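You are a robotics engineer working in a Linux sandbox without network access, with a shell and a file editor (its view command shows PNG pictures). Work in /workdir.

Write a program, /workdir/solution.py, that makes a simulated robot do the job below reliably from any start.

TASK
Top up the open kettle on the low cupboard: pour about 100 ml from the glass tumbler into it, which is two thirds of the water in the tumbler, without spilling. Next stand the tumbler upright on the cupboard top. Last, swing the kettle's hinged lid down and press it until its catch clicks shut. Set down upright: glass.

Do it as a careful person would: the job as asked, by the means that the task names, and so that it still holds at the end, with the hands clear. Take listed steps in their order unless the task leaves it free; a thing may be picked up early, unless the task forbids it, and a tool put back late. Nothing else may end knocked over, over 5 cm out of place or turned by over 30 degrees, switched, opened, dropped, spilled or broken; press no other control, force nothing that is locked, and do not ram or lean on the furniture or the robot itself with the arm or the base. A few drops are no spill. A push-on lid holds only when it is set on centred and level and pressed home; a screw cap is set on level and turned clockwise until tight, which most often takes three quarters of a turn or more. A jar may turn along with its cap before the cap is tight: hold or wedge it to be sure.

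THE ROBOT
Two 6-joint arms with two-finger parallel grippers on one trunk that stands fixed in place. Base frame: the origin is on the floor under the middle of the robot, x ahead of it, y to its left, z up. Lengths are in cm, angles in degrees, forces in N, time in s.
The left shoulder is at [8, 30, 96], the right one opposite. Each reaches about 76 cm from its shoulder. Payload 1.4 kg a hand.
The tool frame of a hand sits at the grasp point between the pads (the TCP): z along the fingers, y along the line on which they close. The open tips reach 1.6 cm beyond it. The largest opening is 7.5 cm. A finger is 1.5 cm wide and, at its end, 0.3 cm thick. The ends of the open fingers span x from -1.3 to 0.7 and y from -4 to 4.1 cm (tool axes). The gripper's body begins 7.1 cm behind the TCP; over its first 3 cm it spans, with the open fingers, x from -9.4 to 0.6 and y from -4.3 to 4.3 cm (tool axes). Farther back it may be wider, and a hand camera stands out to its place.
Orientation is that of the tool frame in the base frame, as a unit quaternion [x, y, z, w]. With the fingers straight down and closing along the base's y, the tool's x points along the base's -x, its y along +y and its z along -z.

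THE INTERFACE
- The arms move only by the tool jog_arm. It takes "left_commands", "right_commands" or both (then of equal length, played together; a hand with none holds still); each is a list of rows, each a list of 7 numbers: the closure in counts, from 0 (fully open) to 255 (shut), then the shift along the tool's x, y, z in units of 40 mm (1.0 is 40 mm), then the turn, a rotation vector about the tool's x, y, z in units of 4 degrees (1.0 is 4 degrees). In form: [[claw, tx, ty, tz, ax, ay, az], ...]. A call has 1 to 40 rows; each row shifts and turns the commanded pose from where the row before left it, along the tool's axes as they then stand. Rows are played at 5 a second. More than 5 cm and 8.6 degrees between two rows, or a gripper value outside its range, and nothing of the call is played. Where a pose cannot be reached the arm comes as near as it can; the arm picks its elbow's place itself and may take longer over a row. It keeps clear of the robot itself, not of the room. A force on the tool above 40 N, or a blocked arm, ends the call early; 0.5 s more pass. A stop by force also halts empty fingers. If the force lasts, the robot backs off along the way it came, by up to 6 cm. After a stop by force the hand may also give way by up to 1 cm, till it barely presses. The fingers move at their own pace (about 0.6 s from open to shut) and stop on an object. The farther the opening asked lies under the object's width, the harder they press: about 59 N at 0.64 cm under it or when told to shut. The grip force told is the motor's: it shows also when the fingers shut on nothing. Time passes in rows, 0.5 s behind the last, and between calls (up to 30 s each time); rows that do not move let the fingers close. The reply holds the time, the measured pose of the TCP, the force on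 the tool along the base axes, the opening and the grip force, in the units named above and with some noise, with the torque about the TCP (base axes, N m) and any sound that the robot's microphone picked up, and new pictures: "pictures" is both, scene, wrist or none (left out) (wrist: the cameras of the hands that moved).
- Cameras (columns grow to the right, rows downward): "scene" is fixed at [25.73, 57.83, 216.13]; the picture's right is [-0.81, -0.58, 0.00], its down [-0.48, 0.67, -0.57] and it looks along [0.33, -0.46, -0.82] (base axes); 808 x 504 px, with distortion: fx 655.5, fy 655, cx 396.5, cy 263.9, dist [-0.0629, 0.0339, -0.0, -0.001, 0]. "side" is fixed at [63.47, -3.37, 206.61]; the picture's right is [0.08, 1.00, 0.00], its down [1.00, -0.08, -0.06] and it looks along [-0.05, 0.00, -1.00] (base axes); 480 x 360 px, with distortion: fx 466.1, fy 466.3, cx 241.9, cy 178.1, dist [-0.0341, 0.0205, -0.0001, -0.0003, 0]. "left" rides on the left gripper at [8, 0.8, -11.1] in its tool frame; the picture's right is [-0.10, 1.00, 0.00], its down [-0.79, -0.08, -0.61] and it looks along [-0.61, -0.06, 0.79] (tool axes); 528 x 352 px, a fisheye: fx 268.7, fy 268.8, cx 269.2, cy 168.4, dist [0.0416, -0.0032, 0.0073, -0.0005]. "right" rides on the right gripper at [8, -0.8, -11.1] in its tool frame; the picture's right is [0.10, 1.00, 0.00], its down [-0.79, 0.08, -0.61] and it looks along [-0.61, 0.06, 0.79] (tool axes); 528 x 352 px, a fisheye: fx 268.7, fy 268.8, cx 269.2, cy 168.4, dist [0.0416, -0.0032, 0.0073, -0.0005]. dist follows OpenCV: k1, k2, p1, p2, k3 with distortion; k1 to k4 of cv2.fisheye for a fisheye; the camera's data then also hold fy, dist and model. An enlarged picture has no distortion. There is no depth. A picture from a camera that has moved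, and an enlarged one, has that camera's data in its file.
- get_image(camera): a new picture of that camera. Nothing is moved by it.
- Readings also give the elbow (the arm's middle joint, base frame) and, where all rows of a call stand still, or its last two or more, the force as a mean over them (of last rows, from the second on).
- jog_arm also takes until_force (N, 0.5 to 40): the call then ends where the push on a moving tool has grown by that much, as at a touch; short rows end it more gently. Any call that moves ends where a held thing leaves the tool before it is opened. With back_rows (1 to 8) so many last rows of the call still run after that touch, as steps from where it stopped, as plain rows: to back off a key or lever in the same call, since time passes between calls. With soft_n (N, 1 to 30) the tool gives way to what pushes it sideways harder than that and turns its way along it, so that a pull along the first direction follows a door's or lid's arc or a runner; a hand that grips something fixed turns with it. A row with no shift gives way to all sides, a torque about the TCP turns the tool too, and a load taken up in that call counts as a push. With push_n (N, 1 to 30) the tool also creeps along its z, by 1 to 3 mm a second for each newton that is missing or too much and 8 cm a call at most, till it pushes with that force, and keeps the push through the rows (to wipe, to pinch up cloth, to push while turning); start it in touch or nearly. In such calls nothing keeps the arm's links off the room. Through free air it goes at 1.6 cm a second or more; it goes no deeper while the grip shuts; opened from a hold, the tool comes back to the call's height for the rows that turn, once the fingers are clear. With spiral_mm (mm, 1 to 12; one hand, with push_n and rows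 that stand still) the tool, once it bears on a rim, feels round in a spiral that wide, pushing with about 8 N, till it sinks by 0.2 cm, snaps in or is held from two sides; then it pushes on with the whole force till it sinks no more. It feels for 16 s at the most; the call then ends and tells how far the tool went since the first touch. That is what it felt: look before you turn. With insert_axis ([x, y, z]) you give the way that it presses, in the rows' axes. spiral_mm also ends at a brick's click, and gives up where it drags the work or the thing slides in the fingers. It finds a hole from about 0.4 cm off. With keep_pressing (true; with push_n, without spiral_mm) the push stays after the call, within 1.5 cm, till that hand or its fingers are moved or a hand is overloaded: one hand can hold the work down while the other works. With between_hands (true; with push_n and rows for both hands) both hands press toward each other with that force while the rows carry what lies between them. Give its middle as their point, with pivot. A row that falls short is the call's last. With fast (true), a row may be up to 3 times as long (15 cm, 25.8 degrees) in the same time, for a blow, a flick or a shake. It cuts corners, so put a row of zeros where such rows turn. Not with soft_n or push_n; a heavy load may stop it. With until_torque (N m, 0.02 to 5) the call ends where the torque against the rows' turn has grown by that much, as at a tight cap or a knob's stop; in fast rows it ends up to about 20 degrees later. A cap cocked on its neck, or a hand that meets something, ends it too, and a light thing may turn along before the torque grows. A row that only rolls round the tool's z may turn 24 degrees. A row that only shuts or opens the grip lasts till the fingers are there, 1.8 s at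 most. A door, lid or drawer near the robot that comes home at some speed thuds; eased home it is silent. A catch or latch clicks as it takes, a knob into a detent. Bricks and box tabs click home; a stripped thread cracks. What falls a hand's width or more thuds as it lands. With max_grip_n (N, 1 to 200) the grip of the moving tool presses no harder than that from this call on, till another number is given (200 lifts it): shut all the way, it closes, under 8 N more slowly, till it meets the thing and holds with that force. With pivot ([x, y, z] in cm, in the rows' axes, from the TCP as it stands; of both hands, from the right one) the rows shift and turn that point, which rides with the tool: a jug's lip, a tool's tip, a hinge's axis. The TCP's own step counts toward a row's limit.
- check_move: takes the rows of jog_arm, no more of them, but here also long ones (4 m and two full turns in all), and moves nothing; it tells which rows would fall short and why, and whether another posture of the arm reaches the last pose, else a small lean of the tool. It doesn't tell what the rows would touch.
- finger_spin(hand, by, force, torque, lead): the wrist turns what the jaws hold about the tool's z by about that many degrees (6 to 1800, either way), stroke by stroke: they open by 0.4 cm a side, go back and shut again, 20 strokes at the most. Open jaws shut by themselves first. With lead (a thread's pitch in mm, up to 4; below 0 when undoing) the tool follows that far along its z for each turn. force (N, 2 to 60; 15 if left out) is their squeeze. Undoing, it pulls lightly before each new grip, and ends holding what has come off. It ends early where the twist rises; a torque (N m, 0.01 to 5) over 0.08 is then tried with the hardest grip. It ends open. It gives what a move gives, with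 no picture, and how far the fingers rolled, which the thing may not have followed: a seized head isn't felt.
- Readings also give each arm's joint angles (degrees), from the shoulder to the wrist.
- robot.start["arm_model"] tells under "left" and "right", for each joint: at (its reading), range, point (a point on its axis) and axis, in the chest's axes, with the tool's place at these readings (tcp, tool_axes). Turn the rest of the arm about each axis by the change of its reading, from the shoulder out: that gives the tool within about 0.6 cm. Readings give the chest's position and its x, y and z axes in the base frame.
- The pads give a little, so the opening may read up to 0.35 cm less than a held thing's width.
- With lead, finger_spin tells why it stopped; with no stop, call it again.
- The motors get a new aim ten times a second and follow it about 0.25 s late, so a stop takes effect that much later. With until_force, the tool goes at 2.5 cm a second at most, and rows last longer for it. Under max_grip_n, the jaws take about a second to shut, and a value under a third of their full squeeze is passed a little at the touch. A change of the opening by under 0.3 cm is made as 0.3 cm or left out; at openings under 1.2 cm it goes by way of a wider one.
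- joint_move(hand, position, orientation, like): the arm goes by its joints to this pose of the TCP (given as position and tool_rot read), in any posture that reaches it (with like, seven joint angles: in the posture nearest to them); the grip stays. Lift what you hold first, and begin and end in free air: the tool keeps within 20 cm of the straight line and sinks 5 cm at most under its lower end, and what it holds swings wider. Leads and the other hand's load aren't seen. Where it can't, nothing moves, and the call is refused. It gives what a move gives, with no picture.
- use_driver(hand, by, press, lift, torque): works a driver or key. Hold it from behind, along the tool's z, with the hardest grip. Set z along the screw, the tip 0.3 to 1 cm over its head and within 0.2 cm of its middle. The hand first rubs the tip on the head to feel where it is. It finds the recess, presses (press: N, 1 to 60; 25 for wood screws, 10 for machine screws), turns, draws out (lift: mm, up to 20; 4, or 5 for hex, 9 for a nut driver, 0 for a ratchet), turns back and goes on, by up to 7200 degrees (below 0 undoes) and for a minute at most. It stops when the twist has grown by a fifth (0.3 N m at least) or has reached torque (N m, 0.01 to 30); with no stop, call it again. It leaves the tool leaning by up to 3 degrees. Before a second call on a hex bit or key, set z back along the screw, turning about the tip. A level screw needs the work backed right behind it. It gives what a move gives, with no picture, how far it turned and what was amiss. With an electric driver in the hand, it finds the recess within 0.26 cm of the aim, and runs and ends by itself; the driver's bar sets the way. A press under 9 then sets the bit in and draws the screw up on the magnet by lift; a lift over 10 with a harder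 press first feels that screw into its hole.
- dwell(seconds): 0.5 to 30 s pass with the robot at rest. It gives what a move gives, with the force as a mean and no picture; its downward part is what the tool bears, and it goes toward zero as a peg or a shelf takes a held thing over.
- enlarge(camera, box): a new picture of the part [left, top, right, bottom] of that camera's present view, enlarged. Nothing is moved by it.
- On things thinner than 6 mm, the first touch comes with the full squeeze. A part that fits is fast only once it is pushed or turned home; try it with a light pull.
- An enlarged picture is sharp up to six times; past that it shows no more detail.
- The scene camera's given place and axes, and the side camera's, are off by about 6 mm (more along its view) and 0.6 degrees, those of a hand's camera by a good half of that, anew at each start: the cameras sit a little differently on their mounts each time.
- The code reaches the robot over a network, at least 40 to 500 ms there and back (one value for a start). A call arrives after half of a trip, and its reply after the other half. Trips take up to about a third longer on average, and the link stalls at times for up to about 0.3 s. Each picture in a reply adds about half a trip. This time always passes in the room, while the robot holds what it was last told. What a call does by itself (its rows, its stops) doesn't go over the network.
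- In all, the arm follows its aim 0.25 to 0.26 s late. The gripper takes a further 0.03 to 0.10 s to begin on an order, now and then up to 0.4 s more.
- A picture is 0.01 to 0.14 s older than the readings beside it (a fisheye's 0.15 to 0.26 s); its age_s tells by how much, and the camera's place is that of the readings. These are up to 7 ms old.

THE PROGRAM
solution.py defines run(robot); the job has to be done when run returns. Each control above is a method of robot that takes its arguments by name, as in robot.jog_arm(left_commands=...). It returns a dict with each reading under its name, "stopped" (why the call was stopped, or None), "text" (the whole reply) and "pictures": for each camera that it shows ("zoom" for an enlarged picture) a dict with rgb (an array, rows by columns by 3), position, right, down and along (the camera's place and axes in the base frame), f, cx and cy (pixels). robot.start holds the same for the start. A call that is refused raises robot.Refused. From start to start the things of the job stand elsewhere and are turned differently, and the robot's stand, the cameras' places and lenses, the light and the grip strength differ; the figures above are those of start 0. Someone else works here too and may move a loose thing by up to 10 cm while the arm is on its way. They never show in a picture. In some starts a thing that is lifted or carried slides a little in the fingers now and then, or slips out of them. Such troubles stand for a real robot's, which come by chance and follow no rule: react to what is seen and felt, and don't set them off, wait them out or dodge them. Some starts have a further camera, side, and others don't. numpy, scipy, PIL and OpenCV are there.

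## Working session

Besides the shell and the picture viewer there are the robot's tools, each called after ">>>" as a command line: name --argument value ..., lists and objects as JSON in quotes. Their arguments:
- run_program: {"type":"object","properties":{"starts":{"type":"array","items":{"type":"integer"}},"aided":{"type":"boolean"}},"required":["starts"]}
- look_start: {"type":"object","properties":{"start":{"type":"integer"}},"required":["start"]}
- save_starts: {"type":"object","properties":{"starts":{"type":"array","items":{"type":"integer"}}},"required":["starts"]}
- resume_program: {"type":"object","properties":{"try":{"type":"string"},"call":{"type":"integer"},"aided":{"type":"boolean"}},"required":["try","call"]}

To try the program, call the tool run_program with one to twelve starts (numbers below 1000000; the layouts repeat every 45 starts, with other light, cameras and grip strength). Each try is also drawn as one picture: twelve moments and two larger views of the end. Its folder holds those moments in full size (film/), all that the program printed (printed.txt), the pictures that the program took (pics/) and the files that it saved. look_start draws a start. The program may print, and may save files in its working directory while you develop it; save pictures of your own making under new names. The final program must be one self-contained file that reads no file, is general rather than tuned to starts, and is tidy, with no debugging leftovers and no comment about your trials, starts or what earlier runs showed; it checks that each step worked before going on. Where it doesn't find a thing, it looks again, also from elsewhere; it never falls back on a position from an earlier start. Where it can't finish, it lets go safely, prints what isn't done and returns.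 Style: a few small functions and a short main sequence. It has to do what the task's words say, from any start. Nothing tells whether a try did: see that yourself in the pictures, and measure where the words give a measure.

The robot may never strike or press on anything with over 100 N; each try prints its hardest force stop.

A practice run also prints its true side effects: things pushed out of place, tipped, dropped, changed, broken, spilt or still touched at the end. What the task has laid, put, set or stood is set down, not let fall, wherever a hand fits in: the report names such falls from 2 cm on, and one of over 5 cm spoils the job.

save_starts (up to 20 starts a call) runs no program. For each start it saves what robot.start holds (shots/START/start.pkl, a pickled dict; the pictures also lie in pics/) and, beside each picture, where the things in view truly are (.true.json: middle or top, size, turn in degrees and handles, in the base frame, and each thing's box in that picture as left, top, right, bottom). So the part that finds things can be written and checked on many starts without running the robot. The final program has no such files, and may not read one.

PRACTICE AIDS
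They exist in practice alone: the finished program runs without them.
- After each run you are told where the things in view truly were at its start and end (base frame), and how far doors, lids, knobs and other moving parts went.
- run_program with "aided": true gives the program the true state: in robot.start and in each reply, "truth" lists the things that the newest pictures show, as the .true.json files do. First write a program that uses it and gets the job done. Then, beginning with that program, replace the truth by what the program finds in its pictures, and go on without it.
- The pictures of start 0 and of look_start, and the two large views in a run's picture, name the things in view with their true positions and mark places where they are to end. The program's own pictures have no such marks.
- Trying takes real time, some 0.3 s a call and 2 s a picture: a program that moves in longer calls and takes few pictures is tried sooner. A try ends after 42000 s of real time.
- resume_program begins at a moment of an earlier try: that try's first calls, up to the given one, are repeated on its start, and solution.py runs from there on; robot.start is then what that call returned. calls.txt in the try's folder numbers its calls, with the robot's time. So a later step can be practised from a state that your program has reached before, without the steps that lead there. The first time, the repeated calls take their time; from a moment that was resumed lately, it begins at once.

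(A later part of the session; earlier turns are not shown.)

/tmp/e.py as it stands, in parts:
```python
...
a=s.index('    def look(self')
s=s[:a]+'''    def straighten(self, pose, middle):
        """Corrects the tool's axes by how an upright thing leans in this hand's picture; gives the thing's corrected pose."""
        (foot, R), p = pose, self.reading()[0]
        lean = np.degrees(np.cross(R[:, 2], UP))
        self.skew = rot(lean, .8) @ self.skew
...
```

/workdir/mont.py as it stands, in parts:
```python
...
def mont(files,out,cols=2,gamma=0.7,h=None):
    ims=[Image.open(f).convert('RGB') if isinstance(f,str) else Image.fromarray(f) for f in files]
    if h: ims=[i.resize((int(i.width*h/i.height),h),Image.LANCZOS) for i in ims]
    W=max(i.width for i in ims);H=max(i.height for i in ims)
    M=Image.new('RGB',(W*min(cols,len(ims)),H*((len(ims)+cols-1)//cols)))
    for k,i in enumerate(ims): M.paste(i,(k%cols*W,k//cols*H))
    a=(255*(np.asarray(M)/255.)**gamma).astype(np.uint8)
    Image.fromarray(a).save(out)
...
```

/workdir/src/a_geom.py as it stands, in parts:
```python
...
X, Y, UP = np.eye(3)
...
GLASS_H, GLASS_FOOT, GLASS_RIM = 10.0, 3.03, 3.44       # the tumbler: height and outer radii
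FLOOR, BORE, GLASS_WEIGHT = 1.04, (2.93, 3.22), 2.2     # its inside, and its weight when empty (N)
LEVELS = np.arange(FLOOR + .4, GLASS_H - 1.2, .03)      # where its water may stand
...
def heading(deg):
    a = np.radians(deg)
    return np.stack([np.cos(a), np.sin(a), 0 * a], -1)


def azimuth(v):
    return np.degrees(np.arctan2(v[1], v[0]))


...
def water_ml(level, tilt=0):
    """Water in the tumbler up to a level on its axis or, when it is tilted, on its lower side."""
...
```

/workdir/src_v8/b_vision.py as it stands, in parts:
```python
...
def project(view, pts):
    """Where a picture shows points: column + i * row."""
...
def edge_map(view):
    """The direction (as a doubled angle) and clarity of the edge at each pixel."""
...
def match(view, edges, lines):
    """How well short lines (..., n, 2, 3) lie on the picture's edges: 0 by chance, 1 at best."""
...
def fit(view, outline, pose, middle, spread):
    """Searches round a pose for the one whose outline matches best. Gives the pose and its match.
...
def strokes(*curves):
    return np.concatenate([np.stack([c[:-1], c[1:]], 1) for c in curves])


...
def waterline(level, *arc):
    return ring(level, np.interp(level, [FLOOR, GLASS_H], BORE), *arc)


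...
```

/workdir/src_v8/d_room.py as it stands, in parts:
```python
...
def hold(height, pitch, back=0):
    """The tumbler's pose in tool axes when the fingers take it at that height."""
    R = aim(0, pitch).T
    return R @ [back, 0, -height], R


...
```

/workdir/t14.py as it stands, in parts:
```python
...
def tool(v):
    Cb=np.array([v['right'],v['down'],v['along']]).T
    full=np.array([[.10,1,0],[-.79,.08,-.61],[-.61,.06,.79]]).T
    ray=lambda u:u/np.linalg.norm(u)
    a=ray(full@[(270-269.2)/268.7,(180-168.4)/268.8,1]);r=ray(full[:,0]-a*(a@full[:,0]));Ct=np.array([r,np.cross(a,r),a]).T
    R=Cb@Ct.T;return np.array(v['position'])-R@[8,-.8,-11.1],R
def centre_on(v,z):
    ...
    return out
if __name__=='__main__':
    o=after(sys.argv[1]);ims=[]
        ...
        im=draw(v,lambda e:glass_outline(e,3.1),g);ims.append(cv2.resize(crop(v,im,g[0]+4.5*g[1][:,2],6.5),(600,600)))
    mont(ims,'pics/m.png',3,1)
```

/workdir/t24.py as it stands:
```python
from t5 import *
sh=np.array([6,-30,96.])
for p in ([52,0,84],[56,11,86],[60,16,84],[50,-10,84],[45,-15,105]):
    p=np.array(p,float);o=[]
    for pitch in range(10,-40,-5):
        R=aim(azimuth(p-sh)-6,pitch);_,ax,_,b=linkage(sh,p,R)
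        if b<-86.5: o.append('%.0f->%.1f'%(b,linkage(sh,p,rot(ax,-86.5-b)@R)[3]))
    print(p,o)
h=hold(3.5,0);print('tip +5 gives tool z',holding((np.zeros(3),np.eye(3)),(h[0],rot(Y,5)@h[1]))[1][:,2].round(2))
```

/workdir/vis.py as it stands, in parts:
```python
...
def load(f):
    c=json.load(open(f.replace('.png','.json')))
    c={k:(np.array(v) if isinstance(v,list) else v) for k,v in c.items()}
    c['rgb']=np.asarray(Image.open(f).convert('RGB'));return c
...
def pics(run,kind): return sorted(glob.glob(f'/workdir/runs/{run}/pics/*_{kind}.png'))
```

View /workdir/pics/m1.png

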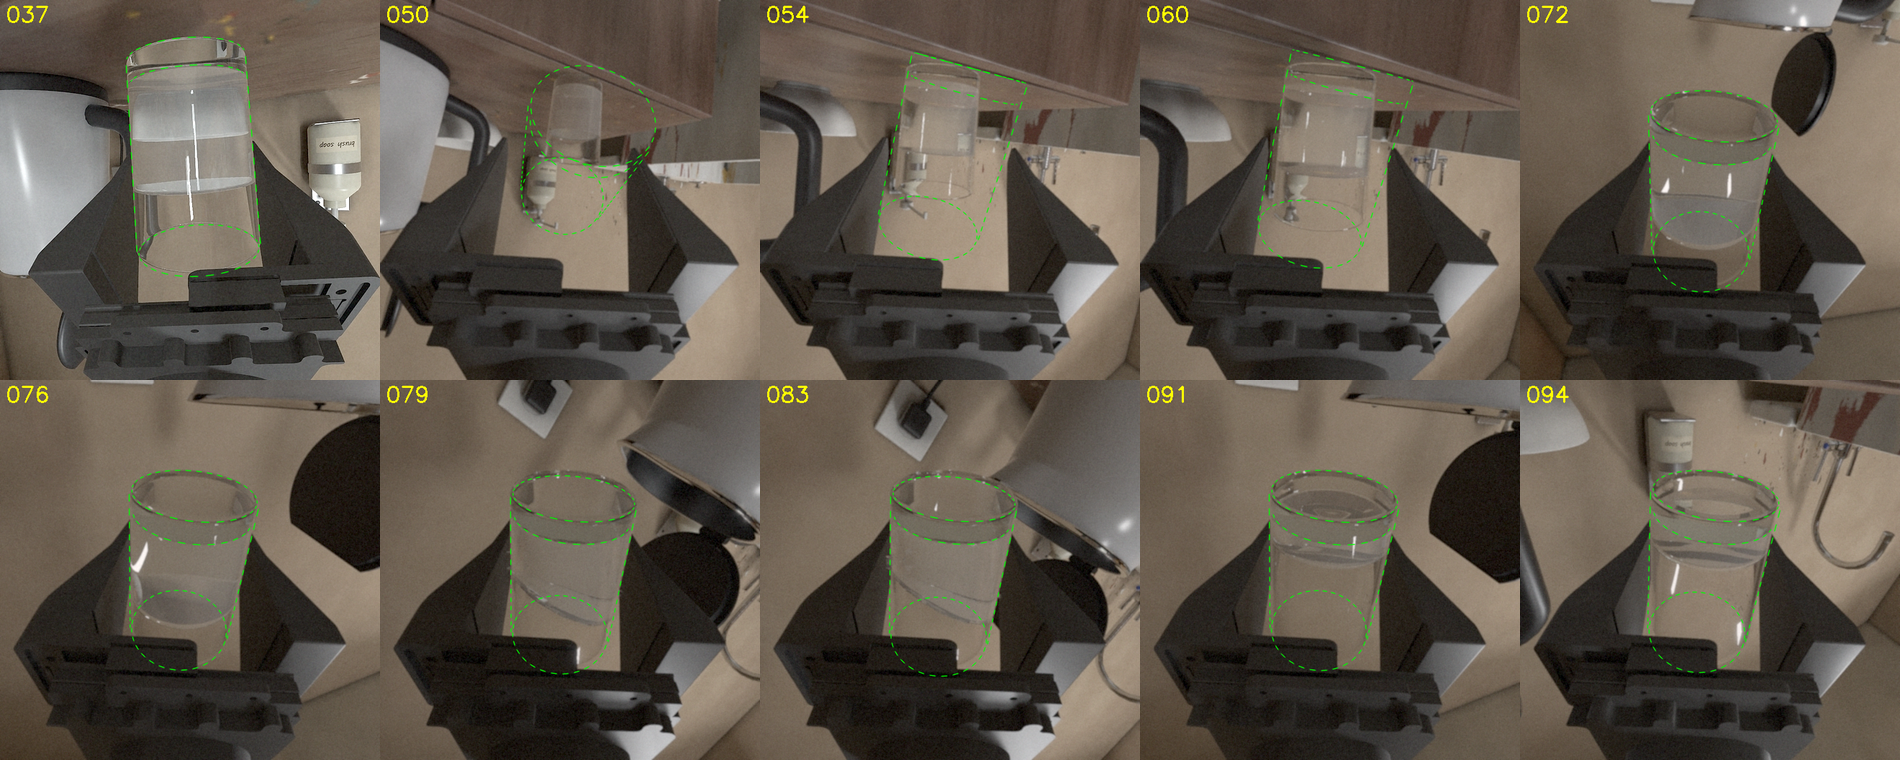

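```bash
cd /workdir && cat > t23.py <<'P'
# amount check from named in-hand pictures: run:file
from t14 import *
def one(a):
    run,f=a.split(':');v=load(f'runs/{run}/pics/{f}_zoom.png')
    p,R=tool(v);h=hold(3.5,0,.2)
    g,s=fit(v,glass_outline,(p+R@h[0],R@h[1]),3,[1.8,1.8,2,5,10,0])
    im=(255*(v['rgb']/255.)**.6).astype(np.uint8)
    lv=lambda ml:np.interp(ml,[water_ml(l) for l in LEVELS],LEVELS)
    toward=azimuth((v['position']-g[0])@g[1])
    for share,col in((.57,(0,90,255)),(2/3,(0,220,0)),(.77,(255,40,0))):
        for a0 in(-70,-6,58):
            q=project(v,g[0]+waterline(lv(156*(1-share)),toward+a0,12)@g[1].T)
            cv2.line(im,(int(q[0].real),int(q[0].imag)),(int(q[-1].real),int(q[-1].imag)),col,2)
    c=project(v,g[0]+2.6*g[1][:,2]);w=int(im.shape[0]*.44)
    cr=cv2.getRectSubPix(im,(w,w),(c.real,c.imag))[::-1,::-1].copy()
    cv2.putText(cr,run.split('start')[1]+' '+f,(8,30),0,1,(255,255,0),2)
    e=cv2.GaussianBlur(edge_map(v),(0,0),1)
    near=match(v,e,g[0]+np.array([strokes(waterline(l,toward-60,120)) for l in LEVELS])@g[1].T)
    l=LEVELS[np.argmax(near)]
    return cr,'%s fit %.2f near-line %.2f -> %.0f%% = %.0f ml'%(a,s,l,100-water_ml(l)/1.56,156-water_ml(l))
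if __name__=='__main__':
    o=Pool(2).map(one,sys.argv[1:]);print('\n'.join(x[1] for x in o));mont([x[0] for x in o],'pics/m.png',5,1,300)
P
python3 t23.py 044_start15072:111 044_start15072:114 044_start19088:097 044_start87061:091 044_start87061:094
```

```text
044_start15072:111 fit 0.42 near-line 2.97 -> 66% = 103 ml
044_start15072:114 fit 0.41 near-line 2.85 -> 68% = 106 ml
044_start19088:097 fit 0.49 near-line 2.94 -> 66% = 103 ml
044_start87061:091 fit 0.33 near-line 1.98 -> 83% = 130 ml
044_start87061:094 fit 0.35 near-line 2.28 -> 78% = 122 ml
```

View /workdir/pics/m.png

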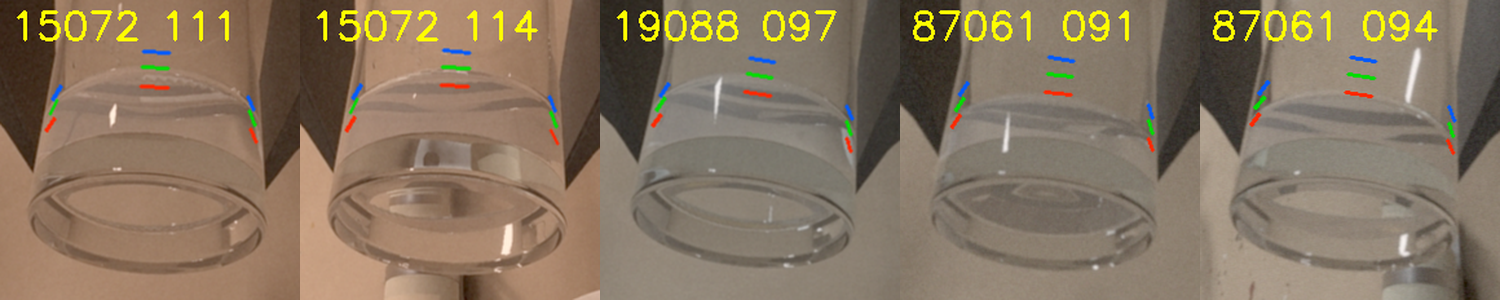

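View /workdir/pics/m3.png

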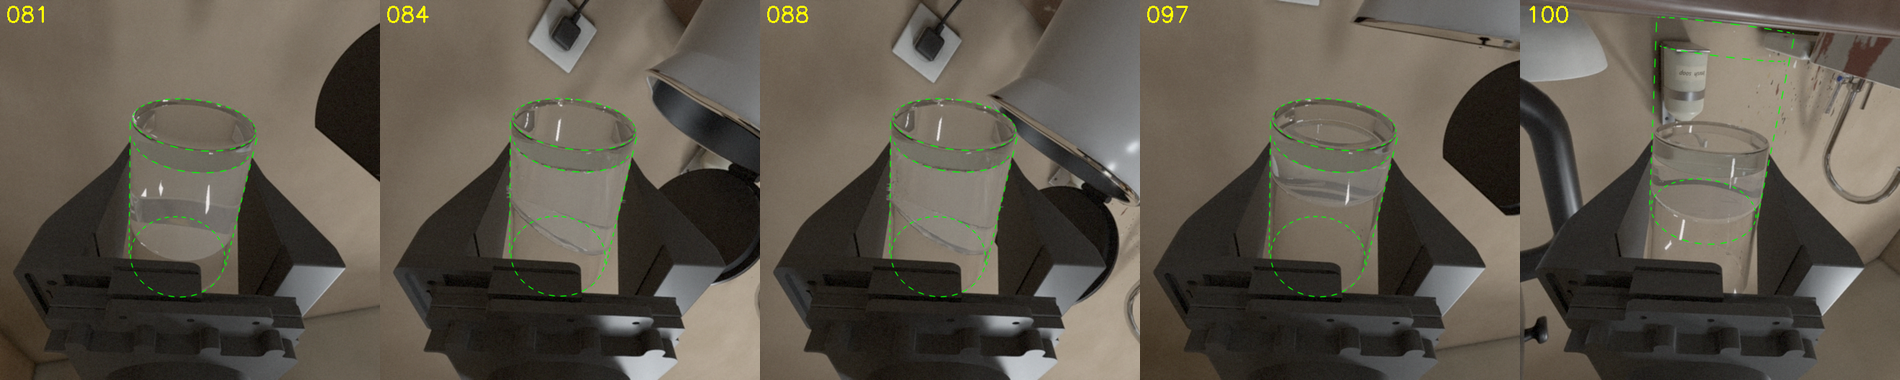

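```bash
cd /workdir; cat t14.py | head -30; cat vt.py; cat vis.py; nproc
```

```text
from t5 import *
import sys
def tool(v):
    Cb=np.array([v['right'],v['down'],v['along']]).T
    full=np.array([[.10,1,0],[-.79,.08,-.61],[-.61,.06,.79]]).T
    ray=lambda u:u/np.linalg.norm(u)
    a=ray(full@[(270-269.2)/268.7,(180-168.4)/268.8,1]);r=ray(full[:,0]-a*(a@full[:,0]));Ct=np.array([r,np.cross(a,r),a]).T
    R=Cb@Ct.T;return np.array(v['position'])-R@[8,-.8,-11.1],R
def centre_on(v,z):
    h,w=v['rgb'].shape[:2]
    d=v['along']+v['right']*(w/2-v['cx'])/v['f']+v['down']*(h/2-v['cy'])/v['f']
    return v['position']+d*(z-v['position'][2])/d[2]
def after(run):
    F=pics(run,'zoom');V=[load(f) for f in F]
    hand=[i for i,v in enumerate(V) if v['position'][2]<140]
    out=[]
    for i in hand[-2:]:
        v=V[i];p,R=tool(v);h=hold(3.5,0,.2)
        g,s=fit(v,glass_outline,(p+R@h[0],R@h[1]),3,[1.8,1.8,2,5,10,0]);out.append((v,g,s))
    v=V[hand[-1]+2];c=centre_on(v,85);g,s=fit(v,glass_outline,(c-5*UP,np.eye(3)),5,[3,3,0,0,0,8]);out.append((v,g,s))
    return out
if __name__=='__main__':
    o=after(sys.argv[1]);ims=[]
    for v,g,s in o:
        w=np.convolve(water_signs(v,g),np.hanning(21)/10,'same')
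        print('%.2f'%s,'up %.3f'%g[1][2,2],'best %.2f'%LEVELS[np.argmax(w)],' '.join('%.1f:%.2f'%(LEVELS[k],w[k]) for k in range(2,90,7)))
        im=draw(v,lambda e:glass_outline(e,3.1),g);ims.append(cv2.resize(crop(v,im,g[0]+4.5*g[1][:,2],6.5),(600,600)))
    mont(ims,'pics/m.png',3,1)
from vis import *
from plan0 import truth
import time
for f in ('a_geom','b_vision'): exec(open(f'/workdir/src/{f}.py').read())
def draw(view,lines,pose=None,col=(0,255,0),im=None,k=1):
    if im is None: im=cv2.resize((255*(view['rgb']/255.)**.7).astype(np.uint8),None,fx=k,fy=k,interpolation=cv2.INTER_CUBIC)
    if callable(lines): lines=lines((view['position']-pose[0])@pose[1])
    if pose is not None: lines=lines@pose[1].T+pose[0]
    for a,b in (project(view,lines)+.5+.5j)*k-.5-.5j:
        a,b=a+.25*(b-a),a+.75*(b-a)
        cv2.line(im,(int(a.real*16),int(a.imag*16)),(int(b.real*16),int(b.imag*16)),col,1,cv2.LINE_AA,4)
    return im
def crop(view,im,P,m,k=1):
    c=project(view,np.array(P,float))*k;s=abs(project(view,np.array(P,float)+view['right'])-c/k)*k*m
    return cv2.getRectSubPix(im,(int(2*s),int(2*s)),(c.real,c.imag))
def log(run): return pickle.load(open(f'/workdir/runs/{run}/log.pkl','rb'))
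import json,pickle,glob,os,cv2,numpy as np
from PIL import Image
from scipy.spatial.transform import Rotation as Rot
from mont import mont
def load(f):
    c=json.load(open(f.replace('.png','.json')))
    c={k:(np.array(v) if isinstance(v,list) else v) for k,v in c.items()}
    c['rgb']=np.asarray(Image.open(f).convert('RGB'));return c
def pj(c,P):
    d=np.array(P,float)-c['position']; z=d@c['along']
    return np.stack([c['cx']+c['f']*(d@c['right'])/z, c['cy']+c['f']*(d@c['down'])/z],-1)
def rect(c,o,a,b,ra,rb,s=30,grid=True,g=.6):
    # rectify picture onto plane o+u*a+v*b
    u=np.arange(ra[0],ra[1],1/s);v=np.arange(rb[1],rb[0],-1/s)
    P=o+u[None,:,None]*a+v[:,None,None]*b
    m=pj(c,P).astype(np.float32)
    im=cv2.remap(c['rgb'],m[...,0],m[...,1],cv2.INTER_CUBIC)
    im=(255*(im/255.)**g).astype(np.uint8)
    if grid:
        ov=im.copy()
        for x in range(int(ra[0]),int(ra[1])+1):
            X=int((x-ra[0])*s);cv2.line(ov,(X,0),(X,im.shape[0]),(255,0,0) if x%5==0 else (0,255,0),1)
        for y in range(int(rb[0]),int(rb[1])+1):
            Y=int((rb[1]-y)*s);cv2.line(ov,(0,Y),(im.shape[1],Y),(255,0,0) if y%5==0 else (0,255,0),1)
        im=cv2.addWeighted(im,.8,ov,.2,0)
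        for x in range(int(ra[0]),int(ra[1])+1):
            if x%5==0: cv2.putText(im,str(x),(int((x-ra[0])*s),12),0,.5,(255,255,0))
        for y in range(int(rb[0]),int(rb[1])+1):
            if y%5==0: cv2.putText(im,str(y),(0,int((rb[1]-y)*s)),0,.5,(255,255,0))
    return im
def pics(run,kind): return sorted(glob.glob(f'/workdir/runs/{run}/pics/*_{kind}.png'))
2
```

```bash
cd /workdir && cat > t24.py <<'P'
from t14 import *
import itertools
def held_fit(v):
    p,R=tool(v);h=hold(3.5,0,.2)
    g,s=fit(v,glass_outline,(p+R@h[0],R@h[1]),3,[1.8,1.8,2,5,12,0]);return g,s,p,R
def surface(v,g,levels,slopes,blur=1.):
    eye=(v['position']-g[0])@g[1];e=cv2.GaussianBlur(edge_map(v),(0,0),blur)
    hd=heading(azimuth(eye)+np.linspace(-72,72,25))
    out=np.zeros((len(levels),len(slopes)))
    for i,l in enumerate(levels):
        rise=slopes@hd[:,:2].T
        k=(BORE[1]-BORE[0])/(GLASS_H-FLOOR);r0=BORE[0]+k*(l-FLOOR)
        r=r0/(1-k*rise);P=r[...,None]*hd+(l+r*rise)[...,None]*UP
        P=g[0]+P@g[1].T
        out[i]=match(v,e,np.stack([P[:,:-1],P[:,1:]],2))
    return out
def one(run):
    try:
        F=pics(run,'zoom');V=[(f,load(f)) for f in F];V=[(f,v) for f,v in V if v['position'][2]<140]
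        T=[tool(v) for f,v in V]
        tilted=[i for i,(p,R) in enumerate(T) if p[2]>100 and abs(R[2,1])>.3]
        if not tilted: return None
        i=tilted[0]
        while i+1 in tilted: i+=1
        o=dict(run=run,files=[V[k][0] for k in range(i-2,min(i+3,len(V)))])
        o['fits']=[held_fit(V[k][1]) for k in range(i-2,min(i+3,len(V)))]
        o['after']=[]
        for k in (3,4):
            v=V[i-2+k][1];g,s,_,_=o['fits'][k]
            sl=np.array(list(itertools.product(np.linspace(-.15,.15,11),repeat=2)))
            L=np.arange(1.5,4.6,.03);m=surface(v,g,L,sl);a,b=np.unravel_index(m.argmax(),m.shape)
            m0=surface(v,g,L,np.zeros((1,2)))[:,0]
            o['after'].append((s,156-water_ml(L[m0.argmax()]),m0.max(),L[a],sl[b],m.max()))
        o['tilt']=[]
        for k in (1,2):
            v=V[i-2+k][1];g,s,p,R=o['fits'][k]
            n=UP@g[1];s0=-n[:2]/n[2]
            sl=s0+np.array(list(itertools.product(np.linspace(-.3,.3,41),repeat=2)))
            m=surface(v,g,[6.4],sl)[0];b=m.argmax()
            o['tilt'].append((np.degrees(np.arctan(np.linalg.norm(s0))),azimuth(s0),np.degrees(np.arctan(np.linalg.norm(sl[b]))),azimuth(sl[b]),m.max(),s))
        return o
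    except Exception as e:
        print(run,repr(e))
if __name__=='__main__':
    R=[os.path.basename(d) for n in ('031','033','038','040','044') for d in sorted(glob.glob(f'runs/{n}_*'))]
    O=[o for o in Pool(2).map(one,R) if o];pickle.dump(O,open('t24.pkl','wb'))
    for o in O:
        print(o['run'].replace('start',''),' '.join('%.0f(%.2f,%.2f)'%(a[1],a[0],a[2]) for a in o['after']),'|',' | '.join('read %.1f/%.0f water %.1f/%.0f (%.2f %.2f)'%t for t in o['tilt']))
P
time python3 t24.py
```

```text
031_35 93(0.57,0.71) 100(0.54,0.61) | read 37.6/62 water 27.9/62 (0.51 0.58) | read 37.6/66 water 30.2/46 (0.57 0.57)
031_36 110(0.48,0.41) 105(0.42,0.37) | read 38.9/63 water 30.5/69 (0.44 0.40) | read 39.3/60 water 29.3/66 (0.42 0.42)
031_37 103(0.50,0.45) 108(0.46,0.39) | read 38.5/54 water 35.2/61 (0.44 0.45) | read 37.9/55 water 34.5/57 (0.47 0.44)
031_38 104(0.52,0.48) 108(0.49,0.36) | read 31.7/56 water 35.0/67 (0.37 0.46) | read 31.2/59 water 31.9/56 (0.43 0.45)
031_39 94(0.38,0.39) 101(0.40,0.40) | read 33.0/61 water 32.4/55 (0.35 0.38) | read 32.9/65 water 27.0/56 (0.32 0.37)
031_40 119(0.53,0.54) 117(0.55,0.46) | read 34.7/60 water 29.7/55 (0.53 0.56) | read 39.1/62 water 31.4/43 (0.55 0.54)
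031_41 120(0.48,0.51) 113(0.49,0.32) | read 31.2/67 water 28.9/61 (0.58 0.54) | read 35.8/65 water 32.9/43 (0.56 0.56)
031_42 118(0.53,0.55) 117(0.49,0.40) | read 37.4/57 water 31.5/39 (0.54 0.54) | read 38.9/73 water 32.4/52 (0.59 0.53)
031_43 112(0.42,0.46) 111(0.38,0.35) | read 39.7/-54 water 33.7/-54 (0.52 0.38) | read 38.7/-58 water 33.6/-55 (0.57 0.38)
031_44 86(0.56,0.59) 98(0.57,0.53) | read 34.1/60 water 33.1/59 (0.50 0.52) | read 34.3/61 water 31.9/63 (0.55 0.49)
033_111 96(0.57,0.61) 92(0.51,0.43) | read 37.7/64 water 33.7/55 (0.57 0.51) | read 38.0/66 water 33.2/55 (0.59 0.48)
033_124 94(0.58,0.61) 95(0.55,0.35) | read 34.6/61 water 31.8/56 (0.49 0.53) | read 34.9/63 water 33.4/54 (0.54 0.52)
033_137 99(0.53,0.47) 108(0.47,0.30) | read 34.4/-59 water 30.8/-59 (0.65 0.49) | read 34.3/-59 water 32.4/-61 (0.52 0.48)
033_156 114(0.42,0.41) 114(0.42,0.25) | read 37.6/62 water 32.7/55 (0.33 0.42) | read 37.4/69 water 34.6/51 (0.61 0.42)
033_174 97(0.50,0.55) 100(0.52,0.54) | read 32.1/48 water 32.6/39 (0.45 0.49) | read 31.6/49 water 33.4/38 (0.51 0.51)
033_200 91(0.45,0.40) 93(0.45,0.27) | read 32.4/59 water 32.9/60 (0.47 0.42) | read 32.5/59 water 34.0/61 (0.45 0.42)
033_213 98(0.59,0.54) 110(0.59,0.40) | read 36.1/56 water 34.9/51 (0.44 0.51) | read 35.7/61 water 35.4/55 (0.55 0.49)
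033_257 102(0.46,0.35) 103(0.41,0.26) | read 34.5/63 water 29.0/66 (0.38 0.42) | read 35.3/63 water 32.2/68 (0.35 0.42)
033_304 99(0.39,0.36) 109(0.38,0.27) | read 34.9/58 water 33.1/52 (0.30 0.37) | read 35.5/61 water 33.7/56 (0.39 0.35)
038_3711 112(0.44,0.44) 112(0.43,0.34) | read 36.0/67 water 33.9/49 (0.54 0.44) | read 38.1/66 water 36.2/49 (0.56 0.44)
038_39805 107(0.53,0.47) 112(0.51,0.42) | read 30.3/55 water 35.1/54 (0.53 0.50) | read 30.3/59 water 34.4/60 (0.52 0.47)
038_48137 99(0.52,0.54) 104(0.50,0.40) | read 35.3/63 water 34.9/57 (0.44 0.44) | read 33.1/67 water 34.6/49 (0.54 0.44)
038_60857 123(0.48,0.32) 109(0.44,0.32) | read 35.3/65 water 30.2/65 (0.47 0.52) | read 36.6/71 water 31.1/60 (0.52 0.51)
038_66653 94(0.47,0.47) 100(0.46,0.44) | read 37.4/60 water 33.1/59 (0.40 0.43) | read 36.9/63 water 31.6/52 (0.41 0.40)
038_66746 105(0.57,0.52) 109(0.52,0.38) | read 33.0/61 water 34.9/54 (0.51 0.55) | read 32.4/64 water 34.4/55 (0.56 0.51)
038_70560 92(0.40,0.38) 103(0.44,0.27) | read 38.1/47 water 34.6/45 (0.35 0.39) | read 36.8/49 water 37.4/38 (0.46 0.39)
038_72401 111(0.57,0.58) 111(0.54,0.38) | read 31.2/65 water 28.5/52 (0.61 0.57) | read 34.1/67 water 35.6/46 (0.57 0.57)
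038_79723 95(0.54,0.67) 99(0.55,0.45) | read 32.2/58 water 32.5/52 (0.46 0.51) | read 31.8/61 water 35.2/56 (0.53 0.51)
040_12936 111(0.50,0.47) 108(0.47,0.44) | read 36.2/69 water 31.7/57 (0.55 0.47) | read 37.9/66 water 33.4/53 (0.59 0.49)
040_16076 92(0.60,0.61) 100(0.56,0.39) | read 32.6/61 water 33.9/57 (0.53 0.54) | read 33.6/63 water 35.3/59 (0.51 0.55)
040_26125 98(0.56,0.52) 99(0.49,0.51) | read 30.1/61 water 34.8/59 (0.52 0.51) | read 28.2/61 water 34.1/55 (0.50 0.52)
040_4474 108(0.49,0.51) 105(0.47,0.45) | read 31.1/65 water 26.5/60 (0.57 0.51) | read 36.6/59 water 27.1/43 (0.53 0.55)
040_50046 120(0.34,0.50) 96(0.41,0.34) | read 37.6/56 water 35.8/53 (0.45 0.44) | read 37.3/57 water 36.4/56 (0.48 0.41)
040_63983 92(0.53,0.50) 94(0.47,0.38) | read 31.2/54 water 32.7/57 (0.46 0.44) | read 30.7/59 water 35.2/56 (0.53 0.43)
040_69498 86(0.54,0.59) 93(0.51,0.43) | read 31.5/60 water 32.4/59 (0.47 0.49) | read 32.0/64 water 31.4/60 (0.53 0.50)
040_77502 92(0.37,0.34) 92(0.36,0.24) | read 34.0/67 water 31.5/60 (0.40 0.36) | read 36.1/65 water 31.9/56 (0.33 0.38)
040_80734 97(0.40,0.42) 105(0.43,0.47) | read 37.0/55 water 34.7/56 (0.36 0.43) | read 35.4/55 water 33.8/56 (0.46 0.41)
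044_10983 100(0.44,0.48) 100(0.47,0.26) | read 36.8/59 water 33.7/66 (0.49 0.49) | read 37.3/61 water 36.7/51 (0.46 0.46)
044_11615 103(0.45,0.38) 104(0.47,0.36) | read 34.1/64 water 35.0/54 (0.47 0.45) | read 34.9/65 water 33.8/56 (0.45 0.45)
044_15072 103(0.42,0.40) 106(0.41,0.34) | read 35.1/61 water 25.8/45 (0.35 0.38) | read 37.3/65 water 28.6/48 (0.31 0.40)
044_19088 103(0.49,0.38) 59(0.37,0.24) | read 37.6/61 water 34.4/58 (0.43 0.42) | read 38.2/61 water 35.2/56 (0.39 0.43)
044_43791 109(0.57,0.57) 106(0.54,0.52) | read 37.0/57 water 35.8/56 (0.58 0.54) | read 36.2/56 water 37.6/54 (0.62 0.53)
044_48697 86(0.50,0.58) 96(0.47,0.53) | read 34.9/-66 water 34.8/-70 (0.59 0.47) | read 35.5/-62 water 32.6/-66 (0.56 0.46)
044_57790 101(0.53,0.49) 105(0.50,0.44) | read 38.4/59 water 36.0/58 (0.46 0.45) | read 38.7/58 water 35.2/59 (0.40 0.48)
044_59113 102(0.47,0.53) 98(0.50,0.39) | read 34.2/63 water 35.0/48 (0.49 0.51) | read 34.4/62 water 33.9/71 (0.51 0.51)
044_73569 112(0.43,0.44) 107(0.46,0.31) | read 35.1/65 water 30.2/66 (0.44 0.51) | read 38.1/66 water 31.3/65 (0.49 0.53)
044_87061 129(0.33,0.28) 132(0.35,0.26) | read 33.1/64 water 36.3/49 (0.31 0.31) | read 34.2/61 water 38.3/46 (0.34 0.35)
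real	0m48.157s
user	1m20.768s
sys	0m2.613s
```

```bash
cd /workdir && cat src/z_dev.py; grep -n 'DEV$' src/[a-e]_*.py | cut -c1-230; cat build.sh; ls runs/039_start70560; cat runs/039_start70560/notes.txt | cut -c1-220 | tail -42
```

```text
import pickle, re
class Rec:
    def __init__(s,robot):
        s.r=robot; s.start=robot.start; s.Refused=robot.Refused; s.log=[('start',{},s.strip(robot.start))]; s.truth={}; s.keep(robot.start)
    def keep(s,r):
        for t in r.get('truth') or []: s.truth[t['name']]=t
    def strip(s,r):
        o={k:v for k,v in r.items() if k not in('pictures','scene','left','right','side')}
        o['pictures']={c:{k:v for k,v in p.items() if k!='rgb'} for c,p in r.get('pictures',{}).items()}
        return o
    def __getattr__(s,n):
        def f(**kw):
            r=getattr(s.r,n)(**kw); s.log.append((n,kw,s.strip(r))); s.keep(r); return r
        return f
NOTES=[]
def fmt(x):
    if isinstance(x,np.ndarray): return '['+' '.join('%.2f'%v for v in x.ravel())+']'
    return '%.2f'%x if isinstance(x,(float,np.floating)) else str(x)
def note(*a): NOTES.append('%d '%(len(REC.log)-1)+' '.join(map(fmt,a)))
def tell(tag,a):
    p,R=a.pose();r=a.reply;g=REC.truth.get('brush glass');l=REC.truth.get('kettle lid')
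    if g and CFG.get('truth',1) and not tag.startswith(('press','end')):
        a.robot.get_image(camera='scene');g=REC.truth['brush glass'];l=REC.truth['kettle lid']
    extra=[f'{k}={v}' for k,v in r.items() if re.search('sound|heard|click|thud|mic',k+' '+(v if isinstance(v,str) and k!='text' else ''))]
    extra+=[l[:60] for l in r['text'].split('\n') if 'out of reach' in l]
    if tag[:3] in('lid','pre'): t=('lid',l and l['now'],'F',np.array(r[a.side+'_contact_force']))
    elif a.held is not None: t=('est',p+R@(a.held[0]+5*a.held[1][:,2]),np.degrees(np.arccos(min(1,(R@a.held[1])[2,2]))),'true',g and g['centre'],g and g['tilt'],'w',r[a.side+'_grip_width'])
    else: t=('p',p,'true',g and g['centre'],g and g['tilt'])
    note(tag,a.side[0],'t',r['time'],'miss',np.r_[a.goal[0]-p,turn_between(R,a.goal[1])],'trim',a.trim,*t,*extra)
def peek(a,room):
    if CFG.get('peek',1): room.picture('scene',room.kettle[0]+22*UP,np.array([20,20,14]))
main=run
def run(robot):
    global REC
    REC=robot=Rec(robot)
    for k,v in CFG.items():
        if isinstance(v,dict): CFG[k]=v.get(round(robot.start['pictures']['scene']['f'],1),v[None])
    try: main(robot)
    except Stuck as e: print('STUCK',e)
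    except Exception as e:
        import traceback; print('CRASH',traceback.format_exc()[-400:])
    finally:
        pickle.dump(robot.log,open('log.pkl','wb'));open('notes.txt','w').write('\n'.join(NOTES)+'\n')
        for n in NOTES:
            pass
# own-estimate corruption, to exercise the recovery branches
COUNT={}
def nth(k): COUNT[k]=COUNT.get(k,0)+1; return COUNT[k]
_take,_fk,_ch=take,Room.find_kettle,check_hold
def take(arm,room,low):
    d=CFG.get('fg'); n=nth('take')
    if d and n<=len(d) and d[n-1]: room.glass=room.glass+np.r_[d[n-1],0]; note('FAKE glass',d[n-1])
    return _take(arm,room,low)
def fk(room):
    _fk(room); import inspect
    who=inspect.stack()[1].function; d=CFG.get('fk')
    if d and who=='shut_lid' and nth(who)==1: room.kettle=room.kettle[0]+np.r_[d,0],room.kettle[1]; note('FAKE kettle',d)
Room.find_kettle=fk
def check_hold(arm,room):
    _ch(arm,room)
    if nth('ch')==CFG.get('fs'): raise Stuck('FAKE slide')
_lu=line_up
def line_up(arm,room,tilt):
    d=CFG.get('fk')
    if d and nth('lu')==1: room.kettle=room.kettle[0]+np.r_[d,0],room.kettle[1]; note('FAKE kettle',d)
    return _lu(arm,room,tilt)
_pour=pour
def pour(arm,room,way,start,keep):
    return _pour(arm,room,way,start,keep+CFG.get('short',0)*(nth('pour')==1))
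_lah=look_at_held
def look_at_held(arm,room):
    _lah(arm,room); import inspect
    if CFG.get('tip') and arm.side=='right' and inspect.stack()[1].function=='put_down':
        arm.held=arm.held[0],rot(Y,CFG['tip'])@arm.held[1]; note('FAKE tip',np.degrees(np.arcsin(arm.above(0)[1][2,2])))
src/c_arm.py:43:        if abs(b := linkage(self.shoulder, p, R)[3]) > 86: note("clamp", b)  #DEV
src/c_arm.py:44:        if CFG.get("noclamp") and not self.lost: return p, R  #DEV
src/c_arm.py:103:        note("unsettled", np.array(offs), self.trim - before)  #DEV
src/d_room.py:48:            if camera == "scene" and name in CFG.get("blind", ""): continue  #DEV
src/d_room.py:54:            note("search", name, camera, found[1], found[0] and found[0][0])  #DEV
src/d_room.py:74:        note("look", arm.side, score, seen[0] + seen[1] @ (RIM_Z * UP) - self.kettle[0] - RIM_Z * UP, np.degrees(seen[1][:2, 2]))  #DEV
src/d_room.py:84:        note("lid?", score(0), score(LID_OPEN))  #DEV
src/d_room.py:98:        note("level", LEVELS[np.argmax(water_signs(view, glass))], self.level)  #DEV
src/d_room.py:109:        note("still", here, around, foot - pose[0])  #DEV
src/d_room.py:118:                note("front", camera, score, self.front, np.array(sorted(f[1] for f in fits)))  #DEV
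src/e_steps.py:13:        note("look", arm.side, score, seen[0] + seen[1] @ (5 * UP) - glass - 5 * UP, np.degrees(seen[1][:2, 2]))  #DEV
src/e_steps.py:21:        note("appr", az, pitch, approach_leeway(arm, room, room.glass, low, az, pitch))  #DEV
src/e_steps.py:34:    tell("at", arm)  #DEV
src/e_steps.py:52:    note("held", score, felt, (glass[0] - p) @ R - arm.held[0], turn_between(arm.held[1], R.T @ glass[1]))  #DEV
src/e_steps.py:67:        tell("over", arm)  #DEV
src/e_steps.py:73:    tell("down", arm)  #DEV
src/e_steps.py:82:    tell("open", arm)  #DEV
src/e_steps.py:96:        note("AGAIN", why)  #DEV
src/e_steps.py:115:    tell("near", arm)  #DEV
src/e_steps.py:120:    note("way", way[0], way[1], np.array(way[2]))  #DEV
src/e_steps.py:122:    tell("by", arm)  #DEV
src/e_steps.py:127:        tell("rdy", arm)  #DEV
src/e_steps.py:140:    tell("go%.1f" % start, arm); peek(arm, room)  #DEV
src/e_steps.py:141:    note("end lee", leeway(arm, room, [pouring(room, arm.held, way, end)], arm.hull()), linkage(arm.shoulder, *pouring(room, arm.held, way, end))[2])  #DEV
src/e_steps.py:142:    if CFG["dry"]: end = start + 4  #DEV
src/e_steps.py:151:    tell("up", arm); peek(arm, room)  #DEV
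src/e_steps.py:161:        note("room", room.glass, room.level, water_ml(room.level))  #DEV
src/e_steps.py:162:        if full: note("poured", full - water_ml(room.level), "of", full, "aim", full - keep)  #DEV
src/e_steps.py:163:        if full and CFG["dry"]: return  #DEV
src/e_steps.py:168:        note("rating", here, there)  #DEV
src/e_steps.py:195:    note("push", arm.side, np.array(way))  #DEV
src/e_steps.py:199:    tell("lid0", arm); peek(arm, room)  #DEV
src/e_steps.py:202:    tell("lid1", arm); peek(arm, room)  #DEV
src/e_steps.py:210:            tell("press%d" % force, arm)  #DEV
src/e_steps.py:227:        peek(arm, room)  #DEV
src/e_steps.py:242:        if CFG["lidonly"]: return shut_lid((right, left), room)  #DEV
src/e_steps.py:244:        if CFG["stop"]: return  #DEV
#!/bin/bash
# dev build: build.sh "dry=1,..."
cd /workdir
(cat src/[a-e]_*.py src/z_dev.py; echo "CFG=dict(dry=0,lidonly=0,stop=0,extra=0,rate=20,hold=6); CFG.update(dict($1))") > solution.py
calls.txt
film
film.png
log.pkl
notes.txt
pics
printed.txt
solution.py
47 appr 16.22 30 2.54
50 look right 0.26 [-0.26 -0.07 0.07] [-0.46 0.35]
50 level 6.51 6.48
50 appr 16.22 30 2.54
55 at r t 111.80 miss [0.06 -0.06 0.10 -0.00 0.25 -0.27] trim [-0.10 0.05 -0.22 0.02 -0.32 -0.02] p [59.26 10.14 83.55] true [59.0, 10.2, 85.0] 0
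57 near r t 123.20 miss [-0.04 -0.04 -0.07 -0.03 -0.01 -0.03] trim [0.00 0.00 0.00 0.00 0.00 0.00] est [51.63 -24.03 109.42] 0.03 true [50.8, -23.9, 109.5] 4 w 6.38
58 held 0.43 -1.22 [0.30 0.02 -0.38] [-0.00 3.17 0.34]
58 level 6.33 6.48
59 still 0.60 0.60 [0.00 0.01 0.00]
59 way 45 60 [-2.50 0.00 3.50]
60 by r t 131.10 miss [0.03 0.11 0.09 -0.07 -0.39 -0.04] trim [0.00 0.00 0.00 0.00 0.00 0.00] est [62.53 -23.45 108.26] 0.40 true [62.0, -23.3, 108.7] 1 w 6.38
61 held 0.42 0.00 [-0.04 0.08 0.00] [0.03 0.10 0.50]
61 level 6.63 6.48
62 rdy r t 137.50 miss [0.18 0.01 0.02 -0.63 -0.32 -0.16] trim [0.00 0.00 0.00 0.00 0.00 0.00] est [62.82 -22.60 108.06] 35.62 true [62.5, -22.6, 108.2] 35 w 6.38
63 look right 0.49 [0.26 0.42 -0.46] [1.85 0.52]
64 held 0.38 0.00 [0.00 -0.02 -0.00] [0.00 0.05 0.05]
65 rdy r t 142.80 miss [0.20 0.06 -0.14 -0.78 -0.22 -0.12] trim [0.00 0.00 0.00 0.00 0.00 0.00] est [63.26 -22.18 104.96] 35.44 true [63.0, -22.2, 105.1] 36 w 6.38
66 look right 0.38 [-0.28 -0.45 -0.15] [-0.40 -1.76]
67 held 0.42 0.00 [-0.27 0.01 0.38] [0.02 -3.00 -0.39]
71 still 0.58 0.58 [-0.01 0.01 0.00]
71 go36.0 r t 157.80 miss [0.08 0.02 0.14 -0.06 0.02 -0.07] trim [0.18 -0.04 -0.03 -0.49 -0.38 -0.20] est [63.07 -22.70 104.31] 35.94 true [62.6, -22.8, 104.3] 37 w 6.38
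71 end lee [1.94] 2.52
73 up r t 169.10 miss [-0.00 -0.03 0.09 0.40 0.02 0.15] trim [0.18 -0.04 -0.03 -0.49 -0.38 -0.20] est [62.71 -23.39 106.64] 0.40 true [62.2, -23.3, 106.8] 3 w 6.38
74 held 0.43 0.00 [0.27 0.02 -0.34] [-0.02 2.98 0.36]
74 level 2.82 2.76
76 held 0.51 -0.49 [-0.45 -0.05 -0.33] [-0.07 3.39 -0.29]
76 level 2.91 2.82
77 over r t 183.30 miss [-0.12 -0.09 -0.16 0.30 0.22 0.26] trim [0.18 -0.04 -0.03 -0.49 -0.38 -0.20] est [60.34 10.23 86.81] 0.37 true [59.9, 10.2, 87.0] 2 w 6.34
78 down r t 187.00 miss [0.14 0.08 0.36 0.71 -0.30 0.11] trim [0.18 -0.04 -0.03 -0.49 -0.38 -0.20] est [60.09 10.08 84.79] 0.76 true [59.7, 10.0, 85.1] 2 w 6.34
79 open r t 189.00 miss [0.14 0.07 0.36 0.70 -0.21 0.10] trim [0.18 -0.04 -0.03 -0.49 -0.38 -0.20] p [60.17 10.07 83.13] true [59.8, 10.0, 85.0] 0
82 search kettle scene 0.59 [67.46 -14.85 80.00]
83 search tumbler scene 0.76 [60.23 9.87 80.00]
83 level 1.77 2.82
83 room [60.23 9.87 80.00] 2.82 49.28
83 poured 106.28 of 155.56 aim 101.85
84 search kettle scene 0.59 [67.46 -14.84 80.00]
88 look right 0.62 [-0.08 0.26 -0.84] [3.27 0.41]
88 push right [1.00 14.05 20.00]
94 lid0 r t 220.00 miss [-0.01 -0.04 -0.04 0.15 -0.06 -0.14] trim [0.32 0.09 0.28 0.44 -0.08 -0.03] lid 81.90 F [3.50 2.50 1.70]
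95 lid1 r t 226.70 miss [-0.37 -0.17 -0.31 -0.49 -0.47 0.21] trim [0.32 0.09 0.28 0.44 -0.08 -0.03] lid 2.80 F [3.70 1.90 1.10]
96 press10 r t 233.10 miss [-0.31 -0.06 0.07 -0.48 0.38 -0.12] trim [0.32 0.09 0.28 0.44 -0.08 -0.03] lid -0.00 F [1.20 -0.60 -0.60] heard=click
100 lid? 0.68 0.55
```

```bash
cd /workdir && ./build.sh "stop=1,dry=1,lidonly=0,peek=0,truth=1" && python3 -c "import solution"
```

```text
(no output)
```

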